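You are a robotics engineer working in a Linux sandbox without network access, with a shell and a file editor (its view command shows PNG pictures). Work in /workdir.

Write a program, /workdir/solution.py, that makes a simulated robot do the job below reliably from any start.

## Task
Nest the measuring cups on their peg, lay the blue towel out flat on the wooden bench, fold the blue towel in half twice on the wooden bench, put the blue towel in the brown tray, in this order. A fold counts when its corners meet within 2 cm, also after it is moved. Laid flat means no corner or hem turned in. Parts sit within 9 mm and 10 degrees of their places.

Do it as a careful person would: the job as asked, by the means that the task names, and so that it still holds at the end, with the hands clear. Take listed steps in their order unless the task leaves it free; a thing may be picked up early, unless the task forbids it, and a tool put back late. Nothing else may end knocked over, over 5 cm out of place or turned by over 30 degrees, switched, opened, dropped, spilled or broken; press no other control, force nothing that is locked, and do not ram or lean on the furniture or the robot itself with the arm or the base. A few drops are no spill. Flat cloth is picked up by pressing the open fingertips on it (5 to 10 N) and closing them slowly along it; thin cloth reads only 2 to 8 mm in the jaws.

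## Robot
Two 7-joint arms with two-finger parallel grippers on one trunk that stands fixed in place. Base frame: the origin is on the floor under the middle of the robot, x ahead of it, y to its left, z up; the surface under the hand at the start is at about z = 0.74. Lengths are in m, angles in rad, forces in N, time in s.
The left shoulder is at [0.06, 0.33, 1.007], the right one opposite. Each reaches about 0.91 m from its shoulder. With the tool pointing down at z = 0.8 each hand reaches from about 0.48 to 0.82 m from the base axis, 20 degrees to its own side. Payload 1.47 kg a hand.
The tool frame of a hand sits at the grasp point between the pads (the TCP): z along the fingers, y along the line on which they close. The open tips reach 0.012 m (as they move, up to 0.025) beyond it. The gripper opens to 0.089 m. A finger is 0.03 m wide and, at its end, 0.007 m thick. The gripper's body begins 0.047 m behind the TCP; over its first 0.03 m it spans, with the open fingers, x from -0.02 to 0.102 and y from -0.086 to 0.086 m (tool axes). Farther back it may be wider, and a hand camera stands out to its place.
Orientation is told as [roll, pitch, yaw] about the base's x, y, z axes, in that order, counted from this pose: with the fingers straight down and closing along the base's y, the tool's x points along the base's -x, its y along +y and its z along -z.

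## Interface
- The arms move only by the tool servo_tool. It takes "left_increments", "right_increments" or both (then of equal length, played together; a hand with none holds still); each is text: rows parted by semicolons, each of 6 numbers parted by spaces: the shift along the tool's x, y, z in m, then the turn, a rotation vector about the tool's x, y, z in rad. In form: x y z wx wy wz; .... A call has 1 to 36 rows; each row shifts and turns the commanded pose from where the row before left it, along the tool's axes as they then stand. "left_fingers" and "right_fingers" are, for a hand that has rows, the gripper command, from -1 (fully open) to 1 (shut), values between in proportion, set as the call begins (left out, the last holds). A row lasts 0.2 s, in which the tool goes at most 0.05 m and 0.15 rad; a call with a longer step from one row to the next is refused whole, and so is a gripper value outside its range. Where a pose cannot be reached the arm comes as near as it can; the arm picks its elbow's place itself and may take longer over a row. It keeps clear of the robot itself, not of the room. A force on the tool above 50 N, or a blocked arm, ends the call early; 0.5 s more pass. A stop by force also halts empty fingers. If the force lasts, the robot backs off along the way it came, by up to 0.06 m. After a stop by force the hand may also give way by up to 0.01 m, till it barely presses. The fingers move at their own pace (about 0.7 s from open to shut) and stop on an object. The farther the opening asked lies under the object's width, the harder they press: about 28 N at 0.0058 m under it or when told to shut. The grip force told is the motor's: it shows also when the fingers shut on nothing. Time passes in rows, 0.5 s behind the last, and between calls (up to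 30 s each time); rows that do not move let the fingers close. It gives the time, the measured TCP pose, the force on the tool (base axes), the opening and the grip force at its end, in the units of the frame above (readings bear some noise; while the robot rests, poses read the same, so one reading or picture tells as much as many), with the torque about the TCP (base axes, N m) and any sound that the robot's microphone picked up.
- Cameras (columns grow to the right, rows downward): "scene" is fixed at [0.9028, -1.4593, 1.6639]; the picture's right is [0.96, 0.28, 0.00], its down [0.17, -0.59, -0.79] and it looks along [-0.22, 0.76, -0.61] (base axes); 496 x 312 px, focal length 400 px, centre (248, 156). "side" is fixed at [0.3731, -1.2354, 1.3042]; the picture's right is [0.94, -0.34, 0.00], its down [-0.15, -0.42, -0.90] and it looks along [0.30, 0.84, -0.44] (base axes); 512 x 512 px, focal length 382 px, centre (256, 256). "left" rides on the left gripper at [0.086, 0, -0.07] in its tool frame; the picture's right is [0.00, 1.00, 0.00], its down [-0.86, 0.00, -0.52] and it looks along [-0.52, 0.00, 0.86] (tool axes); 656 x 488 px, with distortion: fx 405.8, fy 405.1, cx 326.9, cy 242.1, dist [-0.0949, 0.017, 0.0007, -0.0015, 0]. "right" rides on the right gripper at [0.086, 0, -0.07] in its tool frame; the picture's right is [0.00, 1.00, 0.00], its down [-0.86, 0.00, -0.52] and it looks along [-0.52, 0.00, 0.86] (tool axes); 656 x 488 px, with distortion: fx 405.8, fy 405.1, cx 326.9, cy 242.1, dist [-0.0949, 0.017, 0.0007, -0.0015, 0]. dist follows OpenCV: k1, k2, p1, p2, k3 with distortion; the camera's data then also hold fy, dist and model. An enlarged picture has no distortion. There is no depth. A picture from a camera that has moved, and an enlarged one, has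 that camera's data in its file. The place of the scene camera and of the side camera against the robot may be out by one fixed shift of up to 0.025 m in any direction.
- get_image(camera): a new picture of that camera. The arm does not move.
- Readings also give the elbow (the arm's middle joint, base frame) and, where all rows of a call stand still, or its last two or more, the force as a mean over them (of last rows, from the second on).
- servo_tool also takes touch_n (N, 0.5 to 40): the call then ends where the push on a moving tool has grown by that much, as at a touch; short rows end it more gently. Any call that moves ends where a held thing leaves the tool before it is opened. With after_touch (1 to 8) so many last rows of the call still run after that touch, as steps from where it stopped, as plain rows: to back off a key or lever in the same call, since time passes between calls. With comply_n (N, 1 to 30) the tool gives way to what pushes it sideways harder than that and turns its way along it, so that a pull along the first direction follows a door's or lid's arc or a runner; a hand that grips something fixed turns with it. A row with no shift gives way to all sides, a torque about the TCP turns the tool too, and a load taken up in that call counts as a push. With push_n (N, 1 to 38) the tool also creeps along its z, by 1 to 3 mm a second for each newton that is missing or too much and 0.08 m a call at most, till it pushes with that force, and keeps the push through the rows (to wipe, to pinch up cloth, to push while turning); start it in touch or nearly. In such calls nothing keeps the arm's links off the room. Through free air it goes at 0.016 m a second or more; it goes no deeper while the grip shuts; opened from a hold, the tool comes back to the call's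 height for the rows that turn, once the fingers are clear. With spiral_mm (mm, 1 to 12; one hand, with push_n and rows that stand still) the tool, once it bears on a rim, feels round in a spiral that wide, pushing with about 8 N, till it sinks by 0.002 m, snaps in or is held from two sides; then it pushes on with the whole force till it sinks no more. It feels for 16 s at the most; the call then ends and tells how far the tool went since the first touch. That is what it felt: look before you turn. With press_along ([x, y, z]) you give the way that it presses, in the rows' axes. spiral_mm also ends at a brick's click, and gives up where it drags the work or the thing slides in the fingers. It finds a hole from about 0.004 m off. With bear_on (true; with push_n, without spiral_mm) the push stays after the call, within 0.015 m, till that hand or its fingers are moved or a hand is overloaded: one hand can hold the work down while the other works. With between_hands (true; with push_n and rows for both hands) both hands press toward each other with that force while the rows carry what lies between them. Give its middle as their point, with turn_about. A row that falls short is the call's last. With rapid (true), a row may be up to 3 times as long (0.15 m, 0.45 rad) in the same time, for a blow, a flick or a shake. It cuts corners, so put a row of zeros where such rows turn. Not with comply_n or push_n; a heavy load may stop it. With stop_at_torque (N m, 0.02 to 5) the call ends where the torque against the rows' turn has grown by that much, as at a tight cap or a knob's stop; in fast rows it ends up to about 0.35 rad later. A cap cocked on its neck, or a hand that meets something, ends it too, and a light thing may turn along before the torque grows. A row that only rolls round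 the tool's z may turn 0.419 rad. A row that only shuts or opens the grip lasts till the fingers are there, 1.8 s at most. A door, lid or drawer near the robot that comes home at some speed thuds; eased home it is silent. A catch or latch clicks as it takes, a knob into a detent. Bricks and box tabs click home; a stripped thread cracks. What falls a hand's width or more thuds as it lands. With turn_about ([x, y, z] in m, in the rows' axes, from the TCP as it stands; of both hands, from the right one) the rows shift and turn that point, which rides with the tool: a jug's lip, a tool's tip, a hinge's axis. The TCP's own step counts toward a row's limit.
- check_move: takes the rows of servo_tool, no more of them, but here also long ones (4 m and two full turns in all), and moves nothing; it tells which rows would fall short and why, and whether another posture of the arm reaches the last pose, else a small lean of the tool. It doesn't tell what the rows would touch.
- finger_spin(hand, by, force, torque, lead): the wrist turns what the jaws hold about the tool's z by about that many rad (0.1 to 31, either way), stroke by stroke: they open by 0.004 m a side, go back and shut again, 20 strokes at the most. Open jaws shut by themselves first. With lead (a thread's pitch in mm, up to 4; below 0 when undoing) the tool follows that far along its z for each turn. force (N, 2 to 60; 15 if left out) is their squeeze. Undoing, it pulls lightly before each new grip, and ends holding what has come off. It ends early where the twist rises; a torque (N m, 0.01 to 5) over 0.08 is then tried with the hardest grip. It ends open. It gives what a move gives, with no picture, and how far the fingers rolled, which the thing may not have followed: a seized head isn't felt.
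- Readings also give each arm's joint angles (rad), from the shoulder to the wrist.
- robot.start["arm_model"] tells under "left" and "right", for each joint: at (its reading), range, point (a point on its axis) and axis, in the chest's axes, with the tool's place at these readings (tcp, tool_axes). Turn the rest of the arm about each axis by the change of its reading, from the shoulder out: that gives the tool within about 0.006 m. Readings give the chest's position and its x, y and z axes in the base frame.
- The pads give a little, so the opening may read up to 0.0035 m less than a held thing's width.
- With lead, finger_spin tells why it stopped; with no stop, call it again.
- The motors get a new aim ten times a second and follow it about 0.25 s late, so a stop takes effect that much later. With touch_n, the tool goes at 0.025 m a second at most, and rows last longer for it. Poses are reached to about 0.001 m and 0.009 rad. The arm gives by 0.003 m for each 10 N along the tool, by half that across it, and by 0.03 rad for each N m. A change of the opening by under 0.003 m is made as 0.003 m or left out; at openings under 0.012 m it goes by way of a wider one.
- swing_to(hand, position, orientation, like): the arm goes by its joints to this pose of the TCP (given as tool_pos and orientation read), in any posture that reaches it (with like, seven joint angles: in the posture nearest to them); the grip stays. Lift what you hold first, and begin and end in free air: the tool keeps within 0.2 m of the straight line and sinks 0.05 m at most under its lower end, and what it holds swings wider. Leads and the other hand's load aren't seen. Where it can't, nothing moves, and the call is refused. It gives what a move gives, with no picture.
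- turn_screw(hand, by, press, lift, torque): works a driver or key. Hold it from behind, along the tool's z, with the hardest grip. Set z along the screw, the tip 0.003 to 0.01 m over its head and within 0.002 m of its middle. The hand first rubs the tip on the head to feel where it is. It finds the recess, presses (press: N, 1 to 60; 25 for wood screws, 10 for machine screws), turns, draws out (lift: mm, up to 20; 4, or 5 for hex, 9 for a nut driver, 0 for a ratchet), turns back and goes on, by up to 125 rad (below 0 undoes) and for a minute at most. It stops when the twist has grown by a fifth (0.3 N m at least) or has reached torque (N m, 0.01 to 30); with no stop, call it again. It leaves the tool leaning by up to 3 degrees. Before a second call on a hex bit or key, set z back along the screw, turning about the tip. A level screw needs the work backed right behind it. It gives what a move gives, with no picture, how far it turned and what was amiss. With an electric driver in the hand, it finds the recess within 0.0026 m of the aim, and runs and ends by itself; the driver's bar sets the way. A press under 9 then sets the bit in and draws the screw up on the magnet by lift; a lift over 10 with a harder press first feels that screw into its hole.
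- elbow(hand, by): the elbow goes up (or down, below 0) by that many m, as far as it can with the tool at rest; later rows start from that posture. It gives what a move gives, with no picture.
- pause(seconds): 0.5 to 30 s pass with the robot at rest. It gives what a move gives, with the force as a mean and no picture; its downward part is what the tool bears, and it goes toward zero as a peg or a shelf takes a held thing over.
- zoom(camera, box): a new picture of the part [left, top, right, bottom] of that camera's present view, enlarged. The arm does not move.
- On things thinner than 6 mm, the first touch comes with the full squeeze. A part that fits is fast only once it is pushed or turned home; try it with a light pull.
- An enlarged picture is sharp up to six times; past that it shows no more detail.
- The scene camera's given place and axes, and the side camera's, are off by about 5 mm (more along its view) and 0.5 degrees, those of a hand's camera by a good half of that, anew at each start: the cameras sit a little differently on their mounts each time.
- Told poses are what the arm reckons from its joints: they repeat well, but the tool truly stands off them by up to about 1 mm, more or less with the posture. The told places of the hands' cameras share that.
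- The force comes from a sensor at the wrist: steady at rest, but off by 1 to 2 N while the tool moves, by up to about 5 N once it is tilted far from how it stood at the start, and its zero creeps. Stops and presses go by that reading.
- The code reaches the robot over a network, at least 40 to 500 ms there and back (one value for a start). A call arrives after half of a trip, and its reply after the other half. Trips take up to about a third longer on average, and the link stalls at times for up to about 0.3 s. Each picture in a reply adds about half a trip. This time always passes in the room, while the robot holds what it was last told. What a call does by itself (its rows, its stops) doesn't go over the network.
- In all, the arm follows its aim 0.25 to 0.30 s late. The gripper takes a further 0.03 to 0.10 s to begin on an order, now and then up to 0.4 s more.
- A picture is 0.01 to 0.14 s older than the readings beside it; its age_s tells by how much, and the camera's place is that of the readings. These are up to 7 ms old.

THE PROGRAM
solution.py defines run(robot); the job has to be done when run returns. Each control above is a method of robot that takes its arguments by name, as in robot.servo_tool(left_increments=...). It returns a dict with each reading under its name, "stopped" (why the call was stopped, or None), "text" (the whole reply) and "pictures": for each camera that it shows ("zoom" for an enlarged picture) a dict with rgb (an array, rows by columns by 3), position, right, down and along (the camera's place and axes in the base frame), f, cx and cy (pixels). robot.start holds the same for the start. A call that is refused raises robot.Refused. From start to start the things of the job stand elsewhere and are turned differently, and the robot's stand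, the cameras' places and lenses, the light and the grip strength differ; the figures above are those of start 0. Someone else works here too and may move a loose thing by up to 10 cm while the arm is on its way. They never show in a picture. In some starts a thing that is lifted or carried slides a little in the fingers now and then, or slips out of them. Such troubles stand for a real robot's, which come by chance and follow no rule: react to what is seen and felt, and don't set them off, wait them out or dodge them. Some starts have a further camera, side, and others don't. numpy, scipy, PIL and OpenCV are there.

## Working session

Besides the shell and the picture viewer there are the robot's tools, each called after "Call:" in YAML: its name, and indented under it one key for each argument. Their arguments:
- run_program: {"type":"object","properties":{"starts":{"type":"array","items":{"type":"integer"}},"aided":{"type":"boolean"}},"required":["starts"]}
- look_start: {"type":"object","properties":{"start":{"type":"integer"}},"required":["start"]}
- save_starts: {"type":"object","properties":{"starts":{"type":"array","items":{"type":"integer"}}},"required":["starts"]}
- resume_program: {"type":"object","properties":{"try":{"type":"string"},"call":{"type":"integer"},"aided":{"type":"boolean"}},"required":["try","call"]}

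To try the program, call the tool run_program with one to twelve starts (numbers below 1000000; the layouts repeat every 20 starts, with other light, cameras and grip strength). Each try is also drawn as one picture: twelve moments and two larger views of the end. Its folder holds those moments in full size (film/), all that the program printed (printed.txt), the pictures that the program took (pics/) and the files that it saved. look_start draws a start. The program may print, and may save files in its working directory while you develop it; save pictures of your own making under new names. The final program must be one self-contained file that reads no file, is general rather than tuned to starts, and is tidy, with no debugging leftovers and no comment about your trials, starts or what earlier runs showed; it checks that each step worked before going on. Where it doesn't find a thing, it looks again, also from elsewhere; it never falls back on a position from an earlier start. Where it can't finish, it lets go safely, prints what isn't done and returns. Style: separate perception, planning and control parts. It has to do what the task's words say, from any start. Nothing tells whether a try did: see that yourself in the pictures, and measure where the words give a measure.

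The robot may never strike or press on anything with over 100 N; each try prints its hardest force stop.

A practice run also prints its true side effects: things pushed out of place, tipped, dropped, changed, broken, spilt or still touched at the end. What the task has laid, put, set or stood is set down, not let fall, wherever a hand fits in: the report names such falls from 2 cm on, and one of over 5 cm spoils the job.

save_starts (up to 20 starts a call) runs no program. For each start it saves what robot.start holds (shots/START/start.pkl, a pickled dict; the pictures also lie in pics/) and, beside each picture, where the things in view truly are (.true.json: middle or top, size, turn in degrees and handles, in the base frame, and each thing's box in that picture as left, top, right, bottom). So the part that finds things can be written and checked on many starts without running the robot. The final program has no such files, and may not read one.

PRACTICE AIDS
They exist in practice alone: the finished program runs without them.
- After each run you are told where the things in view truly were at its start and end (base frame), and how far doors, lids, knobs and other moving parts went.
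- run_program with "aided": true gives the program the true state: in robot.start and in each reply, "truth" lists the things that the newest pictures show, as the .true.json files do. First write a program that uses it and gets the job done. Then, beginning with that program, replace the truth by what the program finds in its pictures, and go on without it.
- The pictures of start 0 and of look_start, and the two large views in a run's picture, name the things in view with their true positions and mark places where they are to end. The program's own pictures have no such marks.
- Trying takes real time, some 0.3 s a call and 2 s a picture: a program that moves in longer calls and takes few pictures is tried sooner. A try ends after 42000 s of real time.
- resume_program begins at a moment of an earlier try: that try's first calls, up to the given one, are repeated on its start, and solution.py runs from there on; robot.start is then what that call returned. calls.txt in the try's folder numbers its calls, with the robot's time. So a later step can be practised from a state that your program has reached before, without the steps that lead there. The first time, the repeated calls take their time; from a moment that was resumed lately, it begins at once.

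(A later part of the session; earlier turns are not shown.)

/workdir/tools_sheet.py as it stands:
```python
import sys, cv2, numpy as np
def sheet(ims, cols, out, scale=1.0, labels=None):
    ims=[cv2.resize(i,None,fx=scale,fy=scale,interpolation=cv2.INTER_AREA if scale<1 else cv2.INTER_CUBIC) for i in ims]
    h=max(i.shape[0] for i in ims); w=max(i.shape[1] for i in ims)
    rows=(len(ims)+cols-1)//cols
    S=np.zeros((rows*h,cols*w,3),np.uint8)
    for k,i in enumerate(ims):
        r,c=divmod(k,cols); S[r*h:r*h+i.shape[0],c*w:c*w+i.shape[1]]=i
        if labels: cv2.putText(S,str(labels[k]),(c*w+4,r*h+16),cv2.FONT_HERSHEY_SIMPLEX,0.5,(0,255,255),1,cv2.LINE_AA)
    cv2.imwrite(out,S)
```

View /workdir/tmp/a.png

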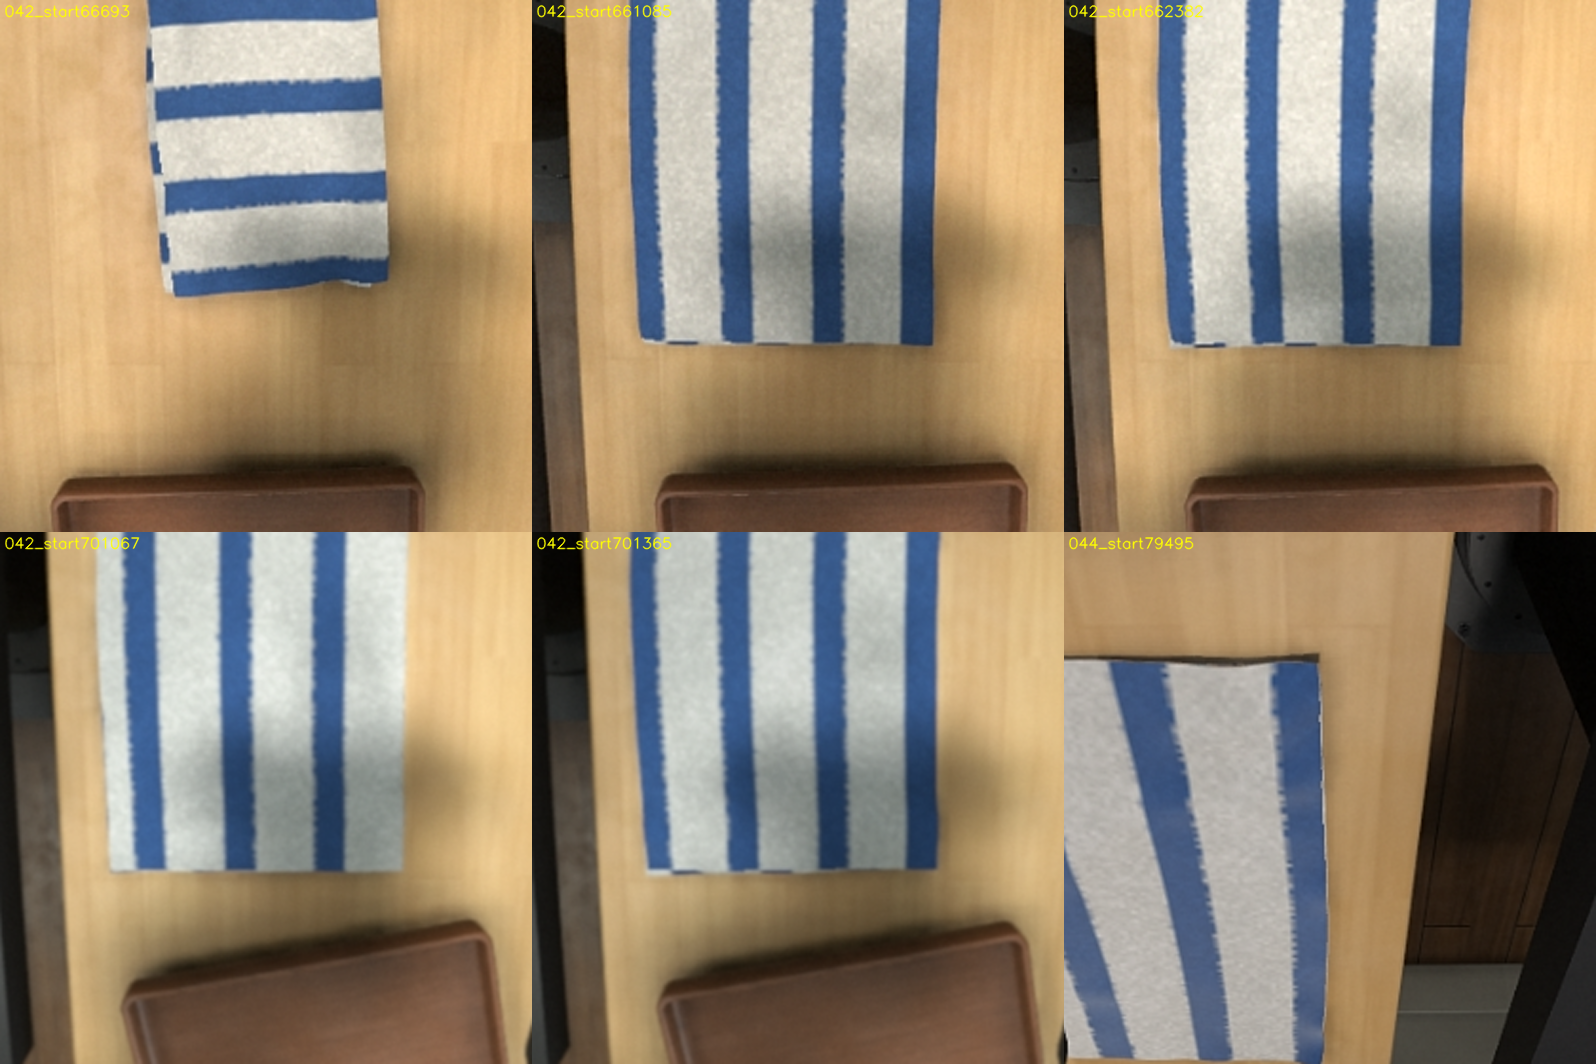

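```bash
cd /workdir; cat dev/callpic.py; cat dev/lookpic.py; cat dev/dbg.py
```

```text
# usage: callpic.py cols scale l:t:r:b run_start:call ...  (the picture that a logged get_image call took)
import sys,glob,re,cv2
sys.path.insert(0,'/workdir'); from tools_sheet import sheet
def call_file(d,n):
    k=0
    for l in open(f'/workdir/runs/{d}/log.txt'):
        m=re.match(r'#(\d+) (get_image|zoom)',l)
        if m:
            k+=1
            if int(m.group(1))==n: break
    return sorted((f for f in glob.glob(f"/workdir/runs/{d}/pics/*.png") if "/000_" not in f), key=lambda f: int(f.split("/")[-1].split("_")[0]))[k-1]
if __name__=='__main__':
    l,t,r,b=map(int,sys.argv[3].split(':')); ims=[]
    for a in sys.argv[4:]:
        d,n=a.split(':'); ims.append(cv2.imread(call_file(d.replace('s','_start'),int(n)))[t:b,l:r])
    sheet(ims,int(sys.argv[1]),'/workdir/tmp/a.png',float(sys.argv[2]),sys.argv[4:])
"""Crops of the raw overhead picture at looks that are followed by a given tag.  usage: lookpic.py RUN tag cols half px [starts]"""
import sys,glob,re,json,cv2,numpy as np
sys.path.insert(0,'/workdir')
from tools_sheet import sheet
def looks(d):
    """(look number, picture file, following lines)"""
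    L=open(d+'/log.txt').read().split('\n'); out=[]
    pics=sorted(f for f in glob.glob(d+'/pics/*.png') if re.search(r'_(left|right)\.png$',f) and not f.split('/')[-1].startswith('000'))
    return L,pics
if __name__=='__main__':
    L,p=looks('runs/035_start0'); print(len(p),sum('get_image' in l for l in L)); print(p[:8],p[-8:]); print([l for l in L if 'get_image' in l][-8:]); print(open('runs/035_start0/calls.txt').read()[-600:])

# ---- development only ----
import time, os, pickle, builtins
np.set_printoptions(precision=3, suppress=True, linewidth=250)
_log = open('log.txt', 'a')
def log(*a): builtins.print(*a, file=_log, flush=True)
def start_no():
    import re
    m = re.search(r'start(\d+)', os.getcwd()); return int(m.group(1)) if m else 0
class Spy:
    def __init__(s, robot):
        s._r = robot; s.start = robot.start; s.Refused = robot.Refused; s.n = 0; s.truth = robot.start.get('truth'); s.t = 0
    def __getattr__(s, name):
        f = getattr(s._r, name)
        def call(**kw):
            t = time.time(); s.n += 1
            try: r = f(**kw)
            except s.Refused as e:
                log('#%d %s REFUSED %s' % (s.n, name, str(e)[:200])); raise
            if r.get('truth'): s.truth = r['truth']
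            if 'time' in r:
                s.t = r['time']
                hs = [h for h in HANDS if h + '_increments' in kw or kw.get('hand') == h] or HANDS
                opts = {k: v for k, v in kw.items() if 'incr' not in k and k not in ('position', 'orientation', 'like', 'hand')}
                rows = [kw[k].count(';') + 1 for k in kw if 'incr' in k]
                log('#%d t=%.1f w=%.0f %s%s %s' % (s.n, r['time'], time.time() - t, name[:5], rows[:1], ' '.join('%s=%s' % (k[:8], round(v, 2) if isinstance(v, float) else v) for k, v in opts.items())),
                    ' | '.join('%s %s %s F%s op%.4f/%.0f q%s' % (h[0], np.array(r[h + '_tool_pos']), np.round(r[h + '_orientation'], 2), np.array(r[h + '_contact_force']), r[h + '_opening'], r[h + '_gripper_force'], np.round(r[h + '_joint angles'], 1)) for h in hs),
                    (r['stopped'] or '')[:110], r.get('sound', ''))
            else: log('#%d %s %s' % (s.n, name, kw.get('camera', '')))
            return r
        return call
    def thing(s, key):
        for t in s.truth or []:
            if key in t['name']: return t
    def towel(s, cam='scene'):
        s.get_image(camera=cam); t = s.thing('towel')
        if t: log('   TOWEL open', t.get('lies_open'), 'top', t.get('top_z'), t.get('own_corners'), {k: v for k, v in t.items() if k not in ('name', 'centre', 'corners', 'top_z', 'own_corners', 'lies_open', 'box')})
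        return t
def report(r, cup):
    t = r.thing(cup.name + ' measuring') if r.truth else None
    out = 'share %.2f at %s tilt %.1f yaw %.1f' % (cup.share, cup.pose.place * 1000, np.degrees(cup.tilt), np.degrees(heading(cup.pose.axes[:, 0])))
    if t:
        mid = cup.pose.apply([(HANDLE_END - CUP_RADIUS[cup.name]) / 2, 0, (-CUP_HEIGHT + PEG_HEIGHT * (cup.name == 'teal')) / 2])
        out += ' | err %s yaw %.1f truetilt %s' % (np.round((mid - t['centre']) * 1000, 1), np.degrees(wrap(heading(cup.pose.axes[:, 0]) - np.radians(t['yaw'] - 90))), t.get('tilt'))
    return out
```

```bash
cd /workdir; grep -n -B3 'LOOK 25 ' runs/042_start66/log.txt | cut -c1-100; python3 dev/callpic.py 3 1.9 190:110:470:390 042s66:693 042s66:1085 042s66:2382 042s70:1067 042s70:1365 044s79:495
```

```text
935-#691 t=1417.7 w=1 servo[2]  r [ 0.428 -0.518  0.901] [-0.3   0.   -3.11] F[-0.5 -0.7  0.4] op0.0
936-#692 t=1420.9 w=3 servo[12] right_fi=-1.0 left_fin=-1.0 l [0.36  0.4   1.081] [0.   0.   3.14] F
937-#693 get_image right
938:LOOK 25 call 693 t=1421 held [] area 0.271 open 0.26  [[0.309, -0.346, 0.747], [0.314, -0.353, 0
```

View /workdir/tmp/a.png

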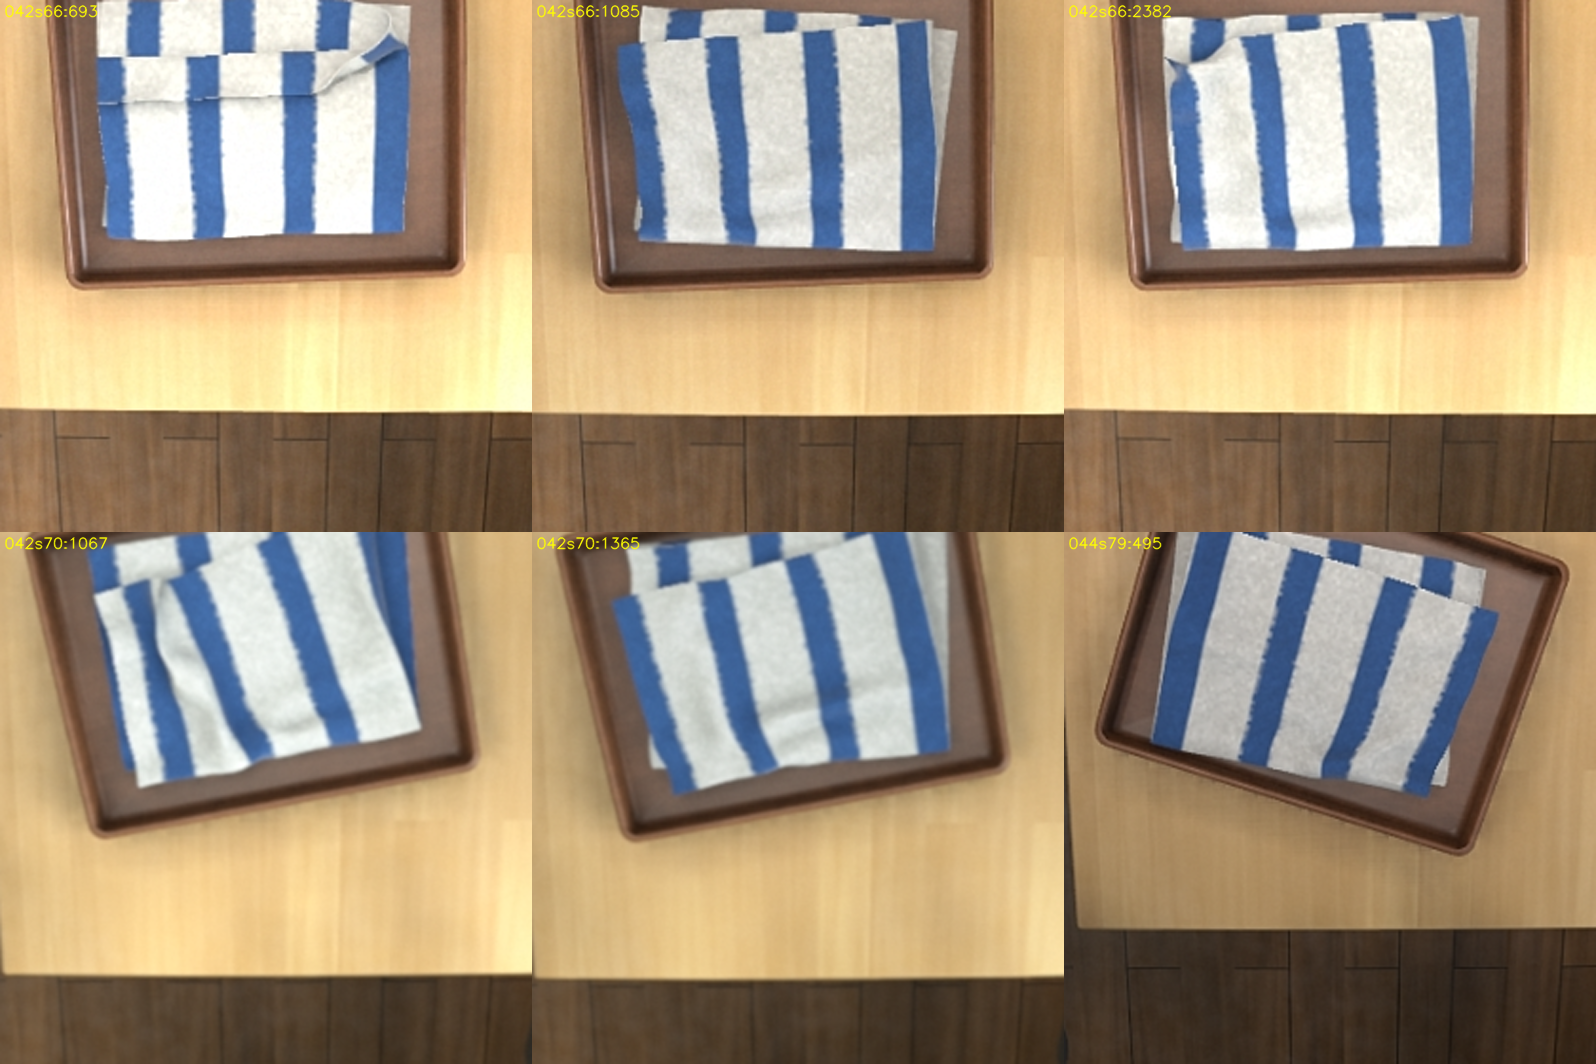

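```bash
cd /workdir; ls runs | tr '\n' ' ' | cut -c1-3500; echo; for d in runs/027* runs/028* runs/029* runs/030* runs/033* runs/036* runs/037* runs/043* runs/045*; do echo "== $d $(stat -c %y $d/calls.txt 2>/dev/null| cut -c1-19) $(head -1 $d/calls.txt) .. $(tail -1 $d/calls.txt)"; head -3 $d/log.txt 2>/dev/null| cut -c1-150; done
```

```text
002_start0 003_start0 003_start1 003_start2 003_start3 003_start4 003_start5 004_start0 004_start1 004_start3 005_start0 005_start1 005_start2 005_start5 005_start6 005_start8 006_start0 006_start12 006_start2 006_start5 006_start6 006_start7 007_start1 008_start0 008_start9 009_start1 009_start10 009_start11 009_start14 009_start15 009_start16 009_start18 009_start19 009_start3 009_start4 009_start6 009_start9 010_start0 010_start1 010_start10 011_start0 011_start10 011_start2 011_start3 011_start5 011_start9 012_start0 013_start10 013_start11 013_start12 013_start4 013_start6 013_start7 013_start8 013_start9 014_start10 014_start13 014_start14 014_start15 014_start17 014_start19 014_start4 014_start7 015_start1 015_start10 015_start11 015_start14 015_start15 015_start16 015_start18 015_start19 015_start3 015_start4 015_start6 015_start9 016_start0 016_start1 016_start11 016_start2 016_start4 016_start5 016_start6 016_start7 017_start4 018_start4 019_start5 020_start6 021_start5 022_start5 023_start5 024_start5 025_start5 026_start5 027_start5 028_start5 029_start5 030_start1 030_start12 030_start5 030_start6 031_start0 031_start1 031_start10 031_start13 031_start15 031_start2 031_start4 031_start5 031_start6 031_start7 031_start8 031_start9 032_start0 032_start1 032_start10 032_start13 032_start15 032_start2 032_start4 032_start5 032_start6 032_start7 032_start8 032_start9 033_start13 034_start0 034_start1 034_start10 034_start13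 034_start15 034_start2 034_start4 034_start5 034_start6 034_start7 034_start8 034_start9 035_start0 035_start1 035_start11 035_start12 035_start14 035_start16 035_start17 035_start19 035_start2 035_start5 035_start6 035_start7 036_start0 036_start1 037_start2 037_start3 038_start20 038_start23 038_start24 038_start26 038_start28 038_start29 038_start30 038_start31 038_start33 038_start35 038_start38 038_start39 039_start40 039_start41 039_start42 039_start43 039_start44 039_start45 039_start46 039_start47 039_start48 039_start49 039_start50 039_start51 041_start52 041_start53 041_start54 041_start55 041_start56 041_start57 041_start58 041_start59 041_start60 041_start61 041_start62 041_start63 042_start64 042_start65 042_start66 042_start67 042_start68 042_start69 042_start70 042_start71 042_start72 042_start73 042_start74 042_start75 043_start0 043_start1 044_start76 044_start77 044_start78 044_start79 044_start80 044_start81 044_start82 044_start83 044_start84 044_start85 044_start86 044_start87 045_start1 045_start2 046_start88 046_start89 046_start90 046_start91 046_start92 046_start93 046_start94 046_start95 046_start96 046_start97 046_start98 046_start99 047_start100 047_start101 047_start102 047_start103 047_start104 047_start105 047_start106 047_start107 047_start108 047_start109 047_start110 047_start111 

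== runs/027_start5 1970-01-01 00:00:00 1 0.1 s get_image .. 272 505.2 s get_image
PARAMS {'do': [3], 'op3': 0.045, 'in3': -0.015, 'push3': 5, 'spread': 0}
#1 t=482.6 w=2 servo[6] right_fi=-1.0 left_fin=-1.0 l [0.361 0.399 1.08 ] [-0.   -0.    3.14] F[-0.3  0.1  0.2] op0.0887/0 q[ 0.7 -0.8 -0.6  2.2 -0.4 
#2 get_image right
== runs/028_start5 1970-01-01 00:00:00 1 0.1 s get_image .. 274 516.8 s get_image
PARAMS {'do': [3]}
#1 t=482.8 w=3 servo[6] right_fi=-1.0 left_fin=-1.0 l [0.361 0.399 1.08 ] [-0.   -0.    3.14] F[-0.2  0.1  0.2] op0.0887/0 q[ 0.7 -0.8 -0.6  2.2 -0.4 
#2 get_image right
== runs/029_start5 1970-01-01 00:00:00 1 0.1 s get_image .. 286 548.2 s get_image
PARAMS {}
#1 t=482.6 w=3 servo[6] right_fi=-1.0 left_fin=-1.0 l [0.361 0.399 1.08 ] [-0.   -0.    3.14] F[-0.4  0.4  0. ] op0.0887/0 q[ 0.7 -0.8 -0.6  2.2 -0.4 
#2 get_image right
== runs/030_start1 1970-01-01 00:00:00 1 0.1 s get_image .. 295 629.8 s get_image
#1 get_image left
#2 get_image right
#3 t=4.0 w=2 servo[12]  l [0.526 0.223 1.165] [0.   0.   1.52] F[-0.5  0.  -0.1] op0.0889/0 q[ 1.3  0.2 -1.2  1.4  0.1  1.7 -1.5] | r [ 0.525 -0.223  
== runs/030_start12 1970-01-01 00:00:00 1 0.1 s get_image .. 307 667.2 s get_image
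#1 get_image left
#2 get_image right
#3 t=3.7 w=2 servo[12]  l [0.525 0.224 1.165] [-0.   -0.    1.52] F[-0.3  0.1 -0.2] op0.0889/0 q[ 1.1  0.1 -1.   1.4  0.1  1.7 -1.4] | r [ 0.525 -0.22
== runs/030_start5 1970-01-01 00:00:00 1 0.1 s get_image .. 395 797.3 s get_image
#1 get_image left
#2 get_image right
#3 t=3.3 w=2 servo[12]  l [0.526 0.223 1.166] [0.   0.   1.52] F[ 0.3 -0.1  0. ] op0.0887/0 q[ 1.3  0.2 -1.2  1.4  0.1  1.7 -1.5] | r [ 0.525 -0.224  
== runs/030_start6 1970-01-01 00:00:00 1 0.1 s get_image .. 280 666.3 s get_image
#1 get_image left
#2 get_image right
#3 t=3.8 w=2 servo[12]  l [0.526 0.224 1.166] [-0.    0.    1.52] F[-0.2  0.1  0.5] op0.0887/0 q[ 1.1  0.1 -1.   1.4  0.1  1.7 -1.5] | r [ 0.525 -0.22
== runs/033_start13 1970-01-01 00:00:00 1 0.1 s get_image .. 279 495.0 s get_image
#1 t=423.1 w=28 servo[21]  l [0.675 0.065 0.797] [0.   0.   1.57] F[-0.1 -0.4  0.1] op0.0027/8 q[ 0.3  0.9  0.1  1.2 -0.1  1.  -1.1] | r [ 0.675 -0.26
#2 get_image left
#3 get_image right
== runs/036_start0 1970-01-01 00:00:00 1 6.6 s servo_tool .. 3 19.9 s servo_tool
== runs/036_start1 1970-01-01 00:00:00 1 6.7 s servo_tool .. 3 20.3 s servo_tool
== runs/037_start2 1970-01-01 00:00:00 1 6.6 s servo_tool .. 3 19.8 s servo_tool
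== runs/037_start3 1970-01-01 00:00:00 1 6.7 s servo_tool .. 3 20.3 s servo_tool
== runs/043_start0 1970-01-01 00:00:00 1 5.5 s servo_tool .. 28 105.8 s servo_tool
#1 t=5.5 w=4 servo[24]  l [0.36  0.4   1.079] [ 0.   -0.   -3.14] F[-0.3 -0.1  0.2] op0.0888/0 q[-0.  -0.6 -0.1  2.2 -0.1  1.5 -0.1] | r [ 0.36  -0.39
#2 t=9.4 w=3 servo[12]  r [ 0.484 -0.051  0.875] [ 0.    0.   -3.14] F[ 0.1  0.1 -0.1] op0.0888/0 q[ 0.6  0.2 -0.1  2.   0.   0.9  0.6]  
#3 t=12.4 w=2 servo[12]  l [ 0.3   -0.051  0.862] [-0.   -0.   -3.14] F[ 0.2 -0.4 -0.1] op0.0888/0 q[ 0.2  0.1  0.8  2.3 -0.1  0.8  1.1]  
== runs/043_start1 1970-01-01 00:00:00 1 5.6 s servo_tool .. 41 140.9 s servo_tool
#1 t=5.6 w=4 servo[24]  l [0.36  0.4   1.081] [0.   0.   3.14] F[-0.1  0.1  0.1] op0.0889/0 q[ 0.4 -0.7 -0.5  2.2 -0.3  1.5  0.1] | r [ 0.361 -0.4    
#2 t=9.6 w=3 servo[12]  r [ 0.482 -0.051  0.874] [-0.   -0.   -3.14] F[-0.2 -0.1 -0.1] op0.0889/0 q[ 0.2  0.2  0.4  2.  -0.1  0.9  0.7]  
#3 t=11.4 w=1 elbow[] by=-0.04 r [ 0.482 -0.051  0.875] [0.   0.   3.14] F[-0.1  0.  -0.3] op0.0889/0 q[-0.5  0.6  1.2  2.  -0.7  1.   1. ]  
== runs/045_start1 1970-01-01 00:00:00 1 5.7 s servo_tool .. 60 186.8 s servo_tool
#1 t=5.7 w=4 servo[24]  l [0.36  0.4   1.081] [0.   0.   3.14] F[0.1 0.1 0. ] op0.0889/0 q[ 0.4 -0.7 -0.5  2.2 -0.3  1.5  0.1] | r [ 0.482 -0.122  1.2
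PLAN [('left', 1, np.float64(0.0), array([ 0.575, -0.166])), ('right', 1, np.float64(0.0), array([ 0.362, -0.251]))] [np.float64(-0.009), np.float64(-
#2 t=9.1 w=2 servo[12]  r [ 0.362 -0.252  0.874] [ 0.   -0.   -2.76] F[ 0.  -0.1 -0.1] op0.0889/0 q[ 0.3 -0.4 -0.1  2.7 -0.   0.8 -0.1]  
== runs/045_start2 1970-01-01 00:00:00 1 5.6 s servo_tool .. 39 143.8 s servo_tool
#1 t=5.6 w=3 servo[24]  l [0.36 0.4  1.08] [-0.    0.   -3.14] F[-0.2  0.1  0.1] op0.0888/0 q[ 0.4 -0.7 -0.4  2.2 -0.3  1.5  0.1] | r [ 0.482 -0.122  
PLAN [('left', 1, np.float64(0.0), array([ 0.575, -0.166])), ('right', 1, np.float64(0.0), array([ 0.362, -0.251]))] [np.float64(-0.009), np.float64(-
#2 t=11.3 w=3 servo[24]  l [ 0.573 -0.166  0.874] [ 0.   -0.    0.38] F[-0.2  0.9  0.5] op0.0888/0 q[ 0.8  1.1 -0.1  0.5  0.1  1.5 -2. ] | r [ 0.361 -
```

```bash
cd /workdir; for d in runs/01[6-9]_start* runs/02*_start* runs/030_start1 runs/031_start0 runs/032_start0 runs/033_start13 runs/034_start0; do echo "$d dir $(stat -c '%y' $d | cut -c1-19) log $(stat -c '%w | %y' $d/log.txt | sed -E 's/\.[0-9]+ \+0000//g') $(grep -m1 PARAMS $d/log.txt | cut -c1-120)"; done; grep -E '^(LOOK|ERR)' runs/02[1-9]_start5/log.txt | cut -c1-220 | head -50
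```

```text
runs/016_start0 dir 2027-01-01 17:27:29 log 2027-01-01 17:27:27 | 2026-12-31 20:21:35 
runs/016_start1 dir 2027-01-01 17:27:27 log 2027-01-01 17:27:27 | 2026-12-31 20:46:28 
runs/016_start11 dir 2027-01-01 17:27:27 log 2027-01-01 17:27:27 | 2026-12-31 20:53:18 
runs/016_start2 dir 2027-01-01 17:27:27 log 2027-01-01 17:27:27 | 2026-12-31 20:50:13 
runs/016_start4 dir 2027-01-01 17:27:27 log 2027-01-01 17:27:27 | 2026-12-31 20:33:14 
runs/016_start5 dir 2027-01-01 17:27:27 log 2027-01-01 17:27:27 | 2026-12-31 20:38:09 
runs/016_start6 dir 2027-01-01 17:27:27 log 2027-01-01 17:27:27 | 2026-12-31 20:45:06 
runs/016_start7 dir 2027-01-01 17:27:27 log 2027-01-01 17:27:27 | 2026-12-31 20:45:17 
runs/017_start4 dir 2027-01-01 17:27:30 log 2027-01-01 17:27:30 | 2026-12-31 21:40:28 
runs/018_start4 dir 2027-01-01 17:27:32 log 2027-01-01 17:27:32 | 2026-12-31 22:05:28 
runs/019_start5 dir 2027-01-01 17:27:32 log 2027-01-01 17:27:32 | 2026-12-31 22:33:09 
runs/020_start6 dir 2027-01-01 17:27:32 log 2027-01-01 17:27:32 | 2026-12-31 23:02:09 
runs/021_start5 dir 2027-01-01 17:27:34 log 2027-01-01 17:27:34 | 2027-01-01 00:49:48 PARAMS {}
runs/022_start5 dir 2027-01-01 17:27:36 log 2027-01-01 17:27:36 | 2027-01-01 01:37:28 PARAMS {'trials': [{'op': 0.075, 'push': 20, 'via': [0.055, 0.035]}, {'op': 0.075, 'push': 5, 'via': [0.055, 0.035]}, {'
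runs/023_start5 dir 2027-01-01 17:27:38 log 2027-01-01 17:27:38 | 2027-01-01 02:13:10 PARAMS {'trials': [{'op': 0.075, 'push': 6, 'via': [0.06, 0.045, 0.03, 0.015], 'hang': 1}]}
runs/024_start5 dir 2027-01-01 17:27:38 log 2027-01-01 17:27:38 | 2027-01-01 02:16:16 PARAMS {'trials': [{'op': 0.038, 'push': 7, 'via': [0.028, 0.018], 'seed': 1}, {'op': 0.06, 'push': 7, 'via': [0.04, 0.0
runs/025_start5 dir 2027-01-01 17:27:38 log 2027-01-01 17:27:38 | 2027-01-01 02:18:06 PARAMS {'trials': [{'op': 0.052, 'push': 7, 'via': [0.04, 0.028, 0.015, 0], 'hang': 1}]}
runs/026_start5 dir 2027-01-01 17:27:38 log 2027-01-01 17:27:38 | 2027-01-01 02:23:47 PARAMS {'do': [2, 3]}
runs/027_start5 dir 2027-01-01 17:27:39 log 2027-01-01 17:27:39 | 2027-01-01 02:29:18 PARAMS {'do': [3], 'op3': 0.045, 'in3': -0.015, 'push3': 5, 'spread': 0}
runs/028_start5 dir 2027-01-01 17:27:39 log 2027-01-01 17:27:39 | 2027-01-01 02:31:52 PARAMS {'do': [3]}
runs/029_start5 dir 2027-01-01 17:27:39 log 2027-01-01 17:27:39 | 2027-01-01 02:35:24 PARAMS {}
runs/030_start1 dir 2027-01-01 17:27:43 log 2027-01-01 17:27:43 | 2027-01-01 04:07:49 
runs/031_start0 dir 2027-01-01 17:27:45 log 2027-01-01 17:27:45 | 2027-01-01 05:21:24 
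runs/032_start0 dir 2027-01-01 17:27:48 log 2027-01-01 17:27:48 | 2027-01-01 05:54:17 
runs/033_start13 dir 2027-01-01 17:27:49 log 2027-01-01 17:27:49 | 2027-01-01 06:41:47 
runs/034_start0 dir 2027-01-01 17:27:54 log 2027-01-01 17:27:54 | 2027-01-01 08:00:57 
runs/021_start5/log.txt:LOOK 1 call 2 t=404 held {} area 0.149 open 0.99 [('0.97', 'white true#3 err [-2. -3.] z0.747'), ('0.95', 'white true#0 err [-3.  4.] z0.741'), ('0.80', 'blue true#2 err [8. 1.] z0.756')] [[0.3, 0
runs/021_start5/log.txt:ERR start pairs [-446.    5.    0.] [-444.    4.   -9.] max4 551 top 0.759
runs/021_start5/log.txt:LOOK 2 call 20 t=434 held {} area 0.074 open 0.49 [('0.80', 'blue true#2 err [-190.   77.] z0.764'), ('0.71', 'blue true#0 err [-186.   72.] z0.751')] [[0.637, 0.049, 0.751], [0.64, 0.029, 0.742],
runs/021_start5/log.txt:ERR fold1 pairs [-3. 20.  9.] [ 13.   7. -16.] max4 340 top 0.768
runs/021_start5/log.txt:LOOK 3 call 38 t=467 held {} area 0.043 open 0.28 [('0.96', 'blue true#1 err [ 56. 122.] z0.743'), ('0.80', 'blue true#2 err [ 4. -2.] z0.755')] [[0.521, -0.183, 0.741], [0.565, -0.167, 0.743], [0
runs/021_start5/log.txt:ERR fold2 pairs [-44. -16.  -2.] [ -9.  21. -14.] max4 48 top 0.769
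runs/021_start5/log.txt:LOOK 4 call 57 t=498 held {} area 0.040 open 0.23 [] [[0.468, -0.509, 0.747], [0.434, -0.455, 0.747], [0.512, -0.503, 0.756], [0.493, -0.495, 0.747]]
runs/021_start5/log.txt:ERR tray pairs [ 34. -54.   0.] [-19.   8.  -9.] max4 92 top 0.791
runs/022_start5/log.txt:LOOK 1 call 55 t=529 held {} area 0.072 open 0.47 [('0.97', 'blue true#3 err [ 4. -3.] z0.741'), ('0.80', 'blue true#2 err [-223.   -3.] z0.755'), ('0.79', 'blue true#0 err [-213.  -12.] z0.750')]
runs/022_start5/log.txt:ERR end pairs [-13.  17.   8.] [  1.   2. -14.] max4 311 top 0.771
runs/026_start5/log.txt:LOOK 1 call 2 t=444 held {} area 0.078 open 0.53 [('0.95', 'blue true#1 err [3. 4.] z0.747'), ('0.81', 'blue true#2 err [ 6. -3.] z0.757'), ('0.80', 'blue true#0 err [-220.    3.] z0.748'), ('0.80
runs/026_start5/log.txt:ERR start pairs [-7.  3.  1.] [  8.   7. -15.] max4 335 top 0.758
runs/026_start5/log.txt:LOOK 2 call 22 t=478 held {} area 0.041 open 0.27 [('0.95', 'blue true#1 err [ 59. 139.] z0.741'), ('0.87', 'blue true#2 err [ 6. -3.] z0.755'), ('0.80', 'blue true#1 err [-157.  227.] z0.741'), (
runs/026_start5/log.txt:ERR fold2 pairs [-12. -13.   0.] [  0.   1. -14.] max4 27 top 0.759
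runs/026_start5/log.txt:LOOK 3 call 42 t=514 held {} area 0.026 open 0.16 [] [[0.396, -0.36, 0.747], [0.441, -0.53, 0.748], [0.434, -0.53, 0.771], [0.435, -0.411, 0.747]]
runs/026_start5/log.txt:ERR tray pairs [-45. 170.  -1.] [  1. 119. -24.] max4 176 top 0.811
runs/027_start5/log.txt:LOOK 1 call 2 t=483 held {} area 0.041 open 0.27 [('0.93', 'blue true#1 err [ 57. 140.] z0.741'), ('0.80', 'blue true#3 err [-210.   86.] z0.741'), ('0.80', 'blue true#1 err [-157.  227.] z0.741')
runs/027_start5/log.txt:ERR start pairs [-12. -13.   0.] [  0.   1. -14.] max4 27 top 0.759
runs/027_start5/log.txt:LOOK 2 call 23 t=505 held {'right': None} area 0.000 open 0.25 [] [[0.542, -0.209, 0.741], [0.554, -0.195, 0.742], [0.539, -0.212, 0.755], [0.538, -0.211, 0.741]]
runs/027_start5/log.txt:ERR tray pairs [-12. -14.  -1.] [ -1.   1. -14.] max4 26 top 0.779
runs/028_start5/log.txt:LOOK 1 call 2 t=483 held {} area 0.041 open 0.27 [('0.93', 'blue true#1 err [ 57. 140.] z0.741'), ('0.85', 'blue true#1 err [-155.  226.] z0.741'), ('0.80', 'blue true#3 err [-210.   86.] z0.741')
runs/028_start5/log.txt:ERR start pairs [-12. -13.   0.] [  0.   1. -14.] max4 27 top 0.759
runs/028_start5/log.txt:LOOK 2 call 25 t=516 held {} area 0.045 open 0.26 [] [[0.491, -0.505, 0.747], [0.465, -0.522, 0.75], [0.488, -0.53, 0.77], [0.487, -0.523, 0.747]]
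runs/028_start5/log.txt:ERR tray pairs [26. 17. -3.] [ -1.   7. -23.] max4 34 top 0.771
runs/029_start5/log.txt:LOOK 1 call 2 t=483 held {} area 0.041 open 0.27 [('0.94', 'blue true#1 err [ 59. 139.] z0.741'), ('0.85', 'blue true#2 err [ 3. -4.] z0.755'), ('0.84', 'blue true#1 err [-154.  226.] z0.741'), ('
runs/029_start5/log.txt:ERR start pairs [-12. -13.   0.] [  0.   1. -14.] max4 27 top 0.759
```

```bash
cd /workdir; cat src/50_control.py; sed -n 370,396p runs/047_start101/calls.txt; cat mk.sh; cat dev/empty.py
```

```text
# ----------------------------------------------------------------------------
# Control: arms and cameras
# ----------------------------------------------------------------------------
class Arms:
    """Moves the hands along paths given in the base frame.

    Rows count from the commanded pose, which is not told; aim is its estimate from the rows sent and the poses read.
    """

    ROW_SHIFT, ROW_TURN, ROWS = 0.048, 0.145, 36

    def __init__(self, robot):
        self.robot = robot
        self.state = robot.start
        self.model = {hand: Kinematics(robot.start, hand) for hand in HANDS}
        self.aim = {hand: self.pose(hand) for hand in HANDS}

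    def pose(self, hand):
        axes = Rotation.from_euler("xyz", self.state[hand + "_orientation"]).as_matrix() @ FINGERS_DOWN
        return Pose(self.state[hand + "_tool_pos"], axes)

    def place(self, hand):
        return np.array(self.state[hand + "_tool_pos"])

    def joints(self, hand):
        return np.array(self.state[hand + "_joint angles"])

    def force(self, hand):
        return np.array(self.state[hand + "_contact_force"])

    def opening(self, hand):
        return self.state[hand + "_opening"]

    def parts(self, hand):
        """The hand and its arm as convex bodies."""
        return ([self.pose(hand).apply(part) for part in hand_parts(self.opening(hand))]
                + [ball + ARM_RADIUS * BALL for ball in self.model[hand].balls(self.joints(hand))])

    def is_at(self, hand, pose):
        return self.pose(hand).distance_to(pose) < 0.006 and self.pose(hand).angle_to(pose) < 0.035

    def _servo(self, rows, openings, options):
        arguments = dict(options)
        for hand, hand_rows in rows.items():
            arguments[hand + "_increments"] = "; ".join(" ".join(f"{v:.6f}" for v in row) for row in hand_rows)
            if hand in openings:
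                arguments[hand + "_fingers"] = float(np.clip(1 - 2 * openings[hand] / FULL_OPENING, -1, 1))
        self.state = self.robot.servo_tool(**arguments)
        for hand, hand_rows in rows.items():
            for row in hand_rows:
                self.aim[hand] = self.aim[hand] * Pose(row[:3], turn(row[3:]))
            diverted = self.state["stopped"] or "push_n" in options or hand + " hand out of reach" in self.state["text"]
            on_course = not diverted and self.is_at(hand, self.aim[hand])
            self.aim[hand] = self.aim[hand].toward(self.pose(hand), 0.6 if on_course else 1.0)
        return not self.state["stopped"]

    def follow(self, paths, speed=0.24, openings=None, **options):
        """Runs the hands together through their lists of poses; False if the robot stopped early."""
        poses = {hand: self.aim[hand] for hand in paths}
        rows = {hand: [] for hand in paths}
        row_shift, row_turn = min(0.2 * speed, self.ROW_SHIFT), min(0.03 + speed, self.ROW_TURN)
        for goals in zip(*paths.values()):
            legs = {hand: (goal.place - poses[hand].place, turn_vector(poses[hand].axes.T @ goal.axes))
                    for hand, goal in zip(paths, goals)}
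            count = max(max(np.linalg.norm(shift) / row_shift, np.linalg.norm(twist) / row_turn)
                        for shift, twist in legs.values())
            count = max(1, int(np.ceil(count - 1e-6)))
            for (hand, (shift, twist)), goal in zip(legs.items(), goals):
                for k in range(count):
                    axes = poses[hand].axes @ turn(twist * k / count)
                    rows[hand].append(np.r_[axes.T @ shift, twist] / count)
                poses[hand] = goal
        total = len(next(iter(rows.values())))
        return all(self._servo({hand: r[first:first + self.ROWS] for hand, r in rows.items()}, openings or {}, options)
                   for first in range(0, total, self.ROWS))

    def move(self, hand, pose, opening=None, **options):
        """A straight move of one hand."""
        return self.follow({hand: [pose]}, openings=None if opening is None else {hand: opening}, **options)

    def shift(self, shifts, **options):
        """Shifts each hand by its vector, keeping its axes."""
        return self.follow({hand: [self.aim[hand].moved(by)] for hand, by in shifts.items()}, **options)

    def lift(self, hands, height=0.9):
        """Takes these hands straight up till they are clear of all that stands on the bench."""
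        lifts = {hand: (height - self.place(hand)[2]) * UP for hand in hands if self.place(hand)[2] < height - 0.01}
        if lifts:
            self.shift(lifts)

    def grip(self, openings, rows=1, **options):
        """Sets the fingers while the hands stand still."""
        return self._servo({hand: [np.zeros(6)] * rows for hand in openings}, openings, options)

    def pause(self, seconds):
        self.state = self.robot.pause(seconds=seconds)

    def travel(self, goals, openings=None, speed=0.24):
        """Takes the hands through free air to their poses; True if all arrive."""
        paths = {hand: self.model[hand].route(self.joints(hand), self.aim[hand], goal) for hand, goal in goals.items()}
        self.follow(paths, speed=speed, openings=openings)
        return all(self.is_at(hand, goal) for hand, goal in goals.items())

    def untwist(self, hand):
        """Lifts an empty hand well clear and lets the arm swing back into its natural posture."""
        model = self.model[hand]
        azimuth = SIDE[hand] * max(SIDE[hand] * model.azimuth(self.place(hand)), 0.0)
        pose = Pose(at_height(model.shoulder[:2] + 0.45 * direction(azimuth), 1.05), tool_axes(azimuth + np.pi))
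        self.lift([hand], 0.97)
        try:
            self.state = self.robot.swing_to(hand=hand, position=pose.place.tolist(), like=model.posture(pose).tolist(),
                                             orientation=[0.0, 0.0, float(wrap(azimuth + np.pi))])
        except self.robot.Refused:
            return
        self.aim[hand] = self.pose(hand)

    def reach(self, goals, openings=None):
        """Takes empty hands through free air to their poses, untwisting an arm where that is needed."""
        for again in (False, True):
            for hand, goal in goals.items():
                if not self.is_at(hand, goal) and (again or self.model[hand].is_twisted(self.joints(hand))):
                    self.untwist(hand)
            steps = plan_turns(self.model, {hand: self.joints(hand) for hand in HANDS}, self.aim, goals)
            if steps is None:
                log('  NO WAY', {h: g.place for h, g in goals.items()})  # DBG
                break
            if all(self.travel(step, openings) for step in steps):
                return True
        return False


class Eyes:
    """Takes pictures with the hands' cameras and keeps what is known about each camera."""

    def __init__(self, arms):
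        self.arms, self.mounts, self.wood = arms, {}, {}
        pictures = arms.state["pictures"]
        self.tool_in_camera = {hand: told_pose(pictures[hand]).inverse() * arms.pose(hand) for hand in HANDS}

    def shoot(self, hand):
        """A raw picture, with the hand's pose and the parts of the robot that may show in it."""
        picture = self.arms.robot.get_image(camera=hand)["pictures"][hand]
        tool = told_pose(picture) * self.tool_in_camera[hand]
        hiding = [tool.apply(part) for part in finger_parts(self.arms.opening(hand))] + self.arms.parts(OTHER[hand])
        ahead = [part for part in hiding if ((part - picture["position"]) @ picture["along"]).min() > 0.01]
        return picture, tool, ahead

    def calibrate(self, hand, shots):
        """Finds a camera's mount and colour cast from shots with open fingers; gives their views."""
        self.mounts[hand] = Mount([shot[0] for shot in shots], [shot[1] for shot in shots])
        self.wood[hand] = np.median([View(picture, hiding=hiding).wood for picture, _, hiding in shots], 0)
        return [self.view(hand, shot) for shot in shots]

    def view(self, hand, shot):
        view = View(shot[0], self.mounts[hand].pose, self.wood[hand], shot[2])
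        view.tool = shot[1]
        return view

    def look(self, hand):
        return self.view(hand, self.shoot(hand))

    def overview(self, bare):
        """A view from the fixed camera; bare is a rectangle of the bench on which nothing lies."""
        picture = self.arms.robot.get_image(camera="scene")["pictures"]["scene"]
        view = View(picture, hiding=self.arms.parts("left") + self.arms.parts("right"))
        view.take_as_wood(np.array([at_height(point, BENCH_Z) for point in bare.border()]))
        return view

    def seek(self, hand, find, places):
        """Looks from over one place after the other till find makes out its thing in the views; else None."""
        views = []
        for place in places:
            self.arms.reach({hand: overhead(self.arms.model[hand], np.asarray(place))}, {hand: FULL_OPENING})
            views.append(self.look(hand))
            thing = find(views)
            if thing:
                return thing
        return None
370 807.6 s servo_tool
371 809.0 s servo_tool
372 811.0 s servo_tool
373 812.2 s servo_tool
374 813.9 s servo_tool
375 815.1 s servo_tool
376 816.2 s servo_tool
377 822.4 s servo_tool
378 823.5 s servo_tool
379 827.9 s servo_tool
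380 830.0 s servo_tool
381 835.4 s servo_tool
382 837.0 s servo_tool
383 838.2 s servo_tool
384 839.5 s servo_tool
385 841.7 s servo_tool
386 843.1 s servo_tool
387 844.3 s servo_tool
388 848.3 s swing_to
389 853.8 s servo_tool
390 854.1 s get_image
391 860.3 s servo_tool
392 861.8 s servo_tool
393 863.1 s servo_tool
394 864.7 s servo_tool
395 865.8 s servo_tool
396 867.0 s servo_tool
#!/bin/bash
cd /workdir; cat "$@" > solution.py; python3 -m py_compile solution.py && date
python3 /workdir/dev/dups.py
```

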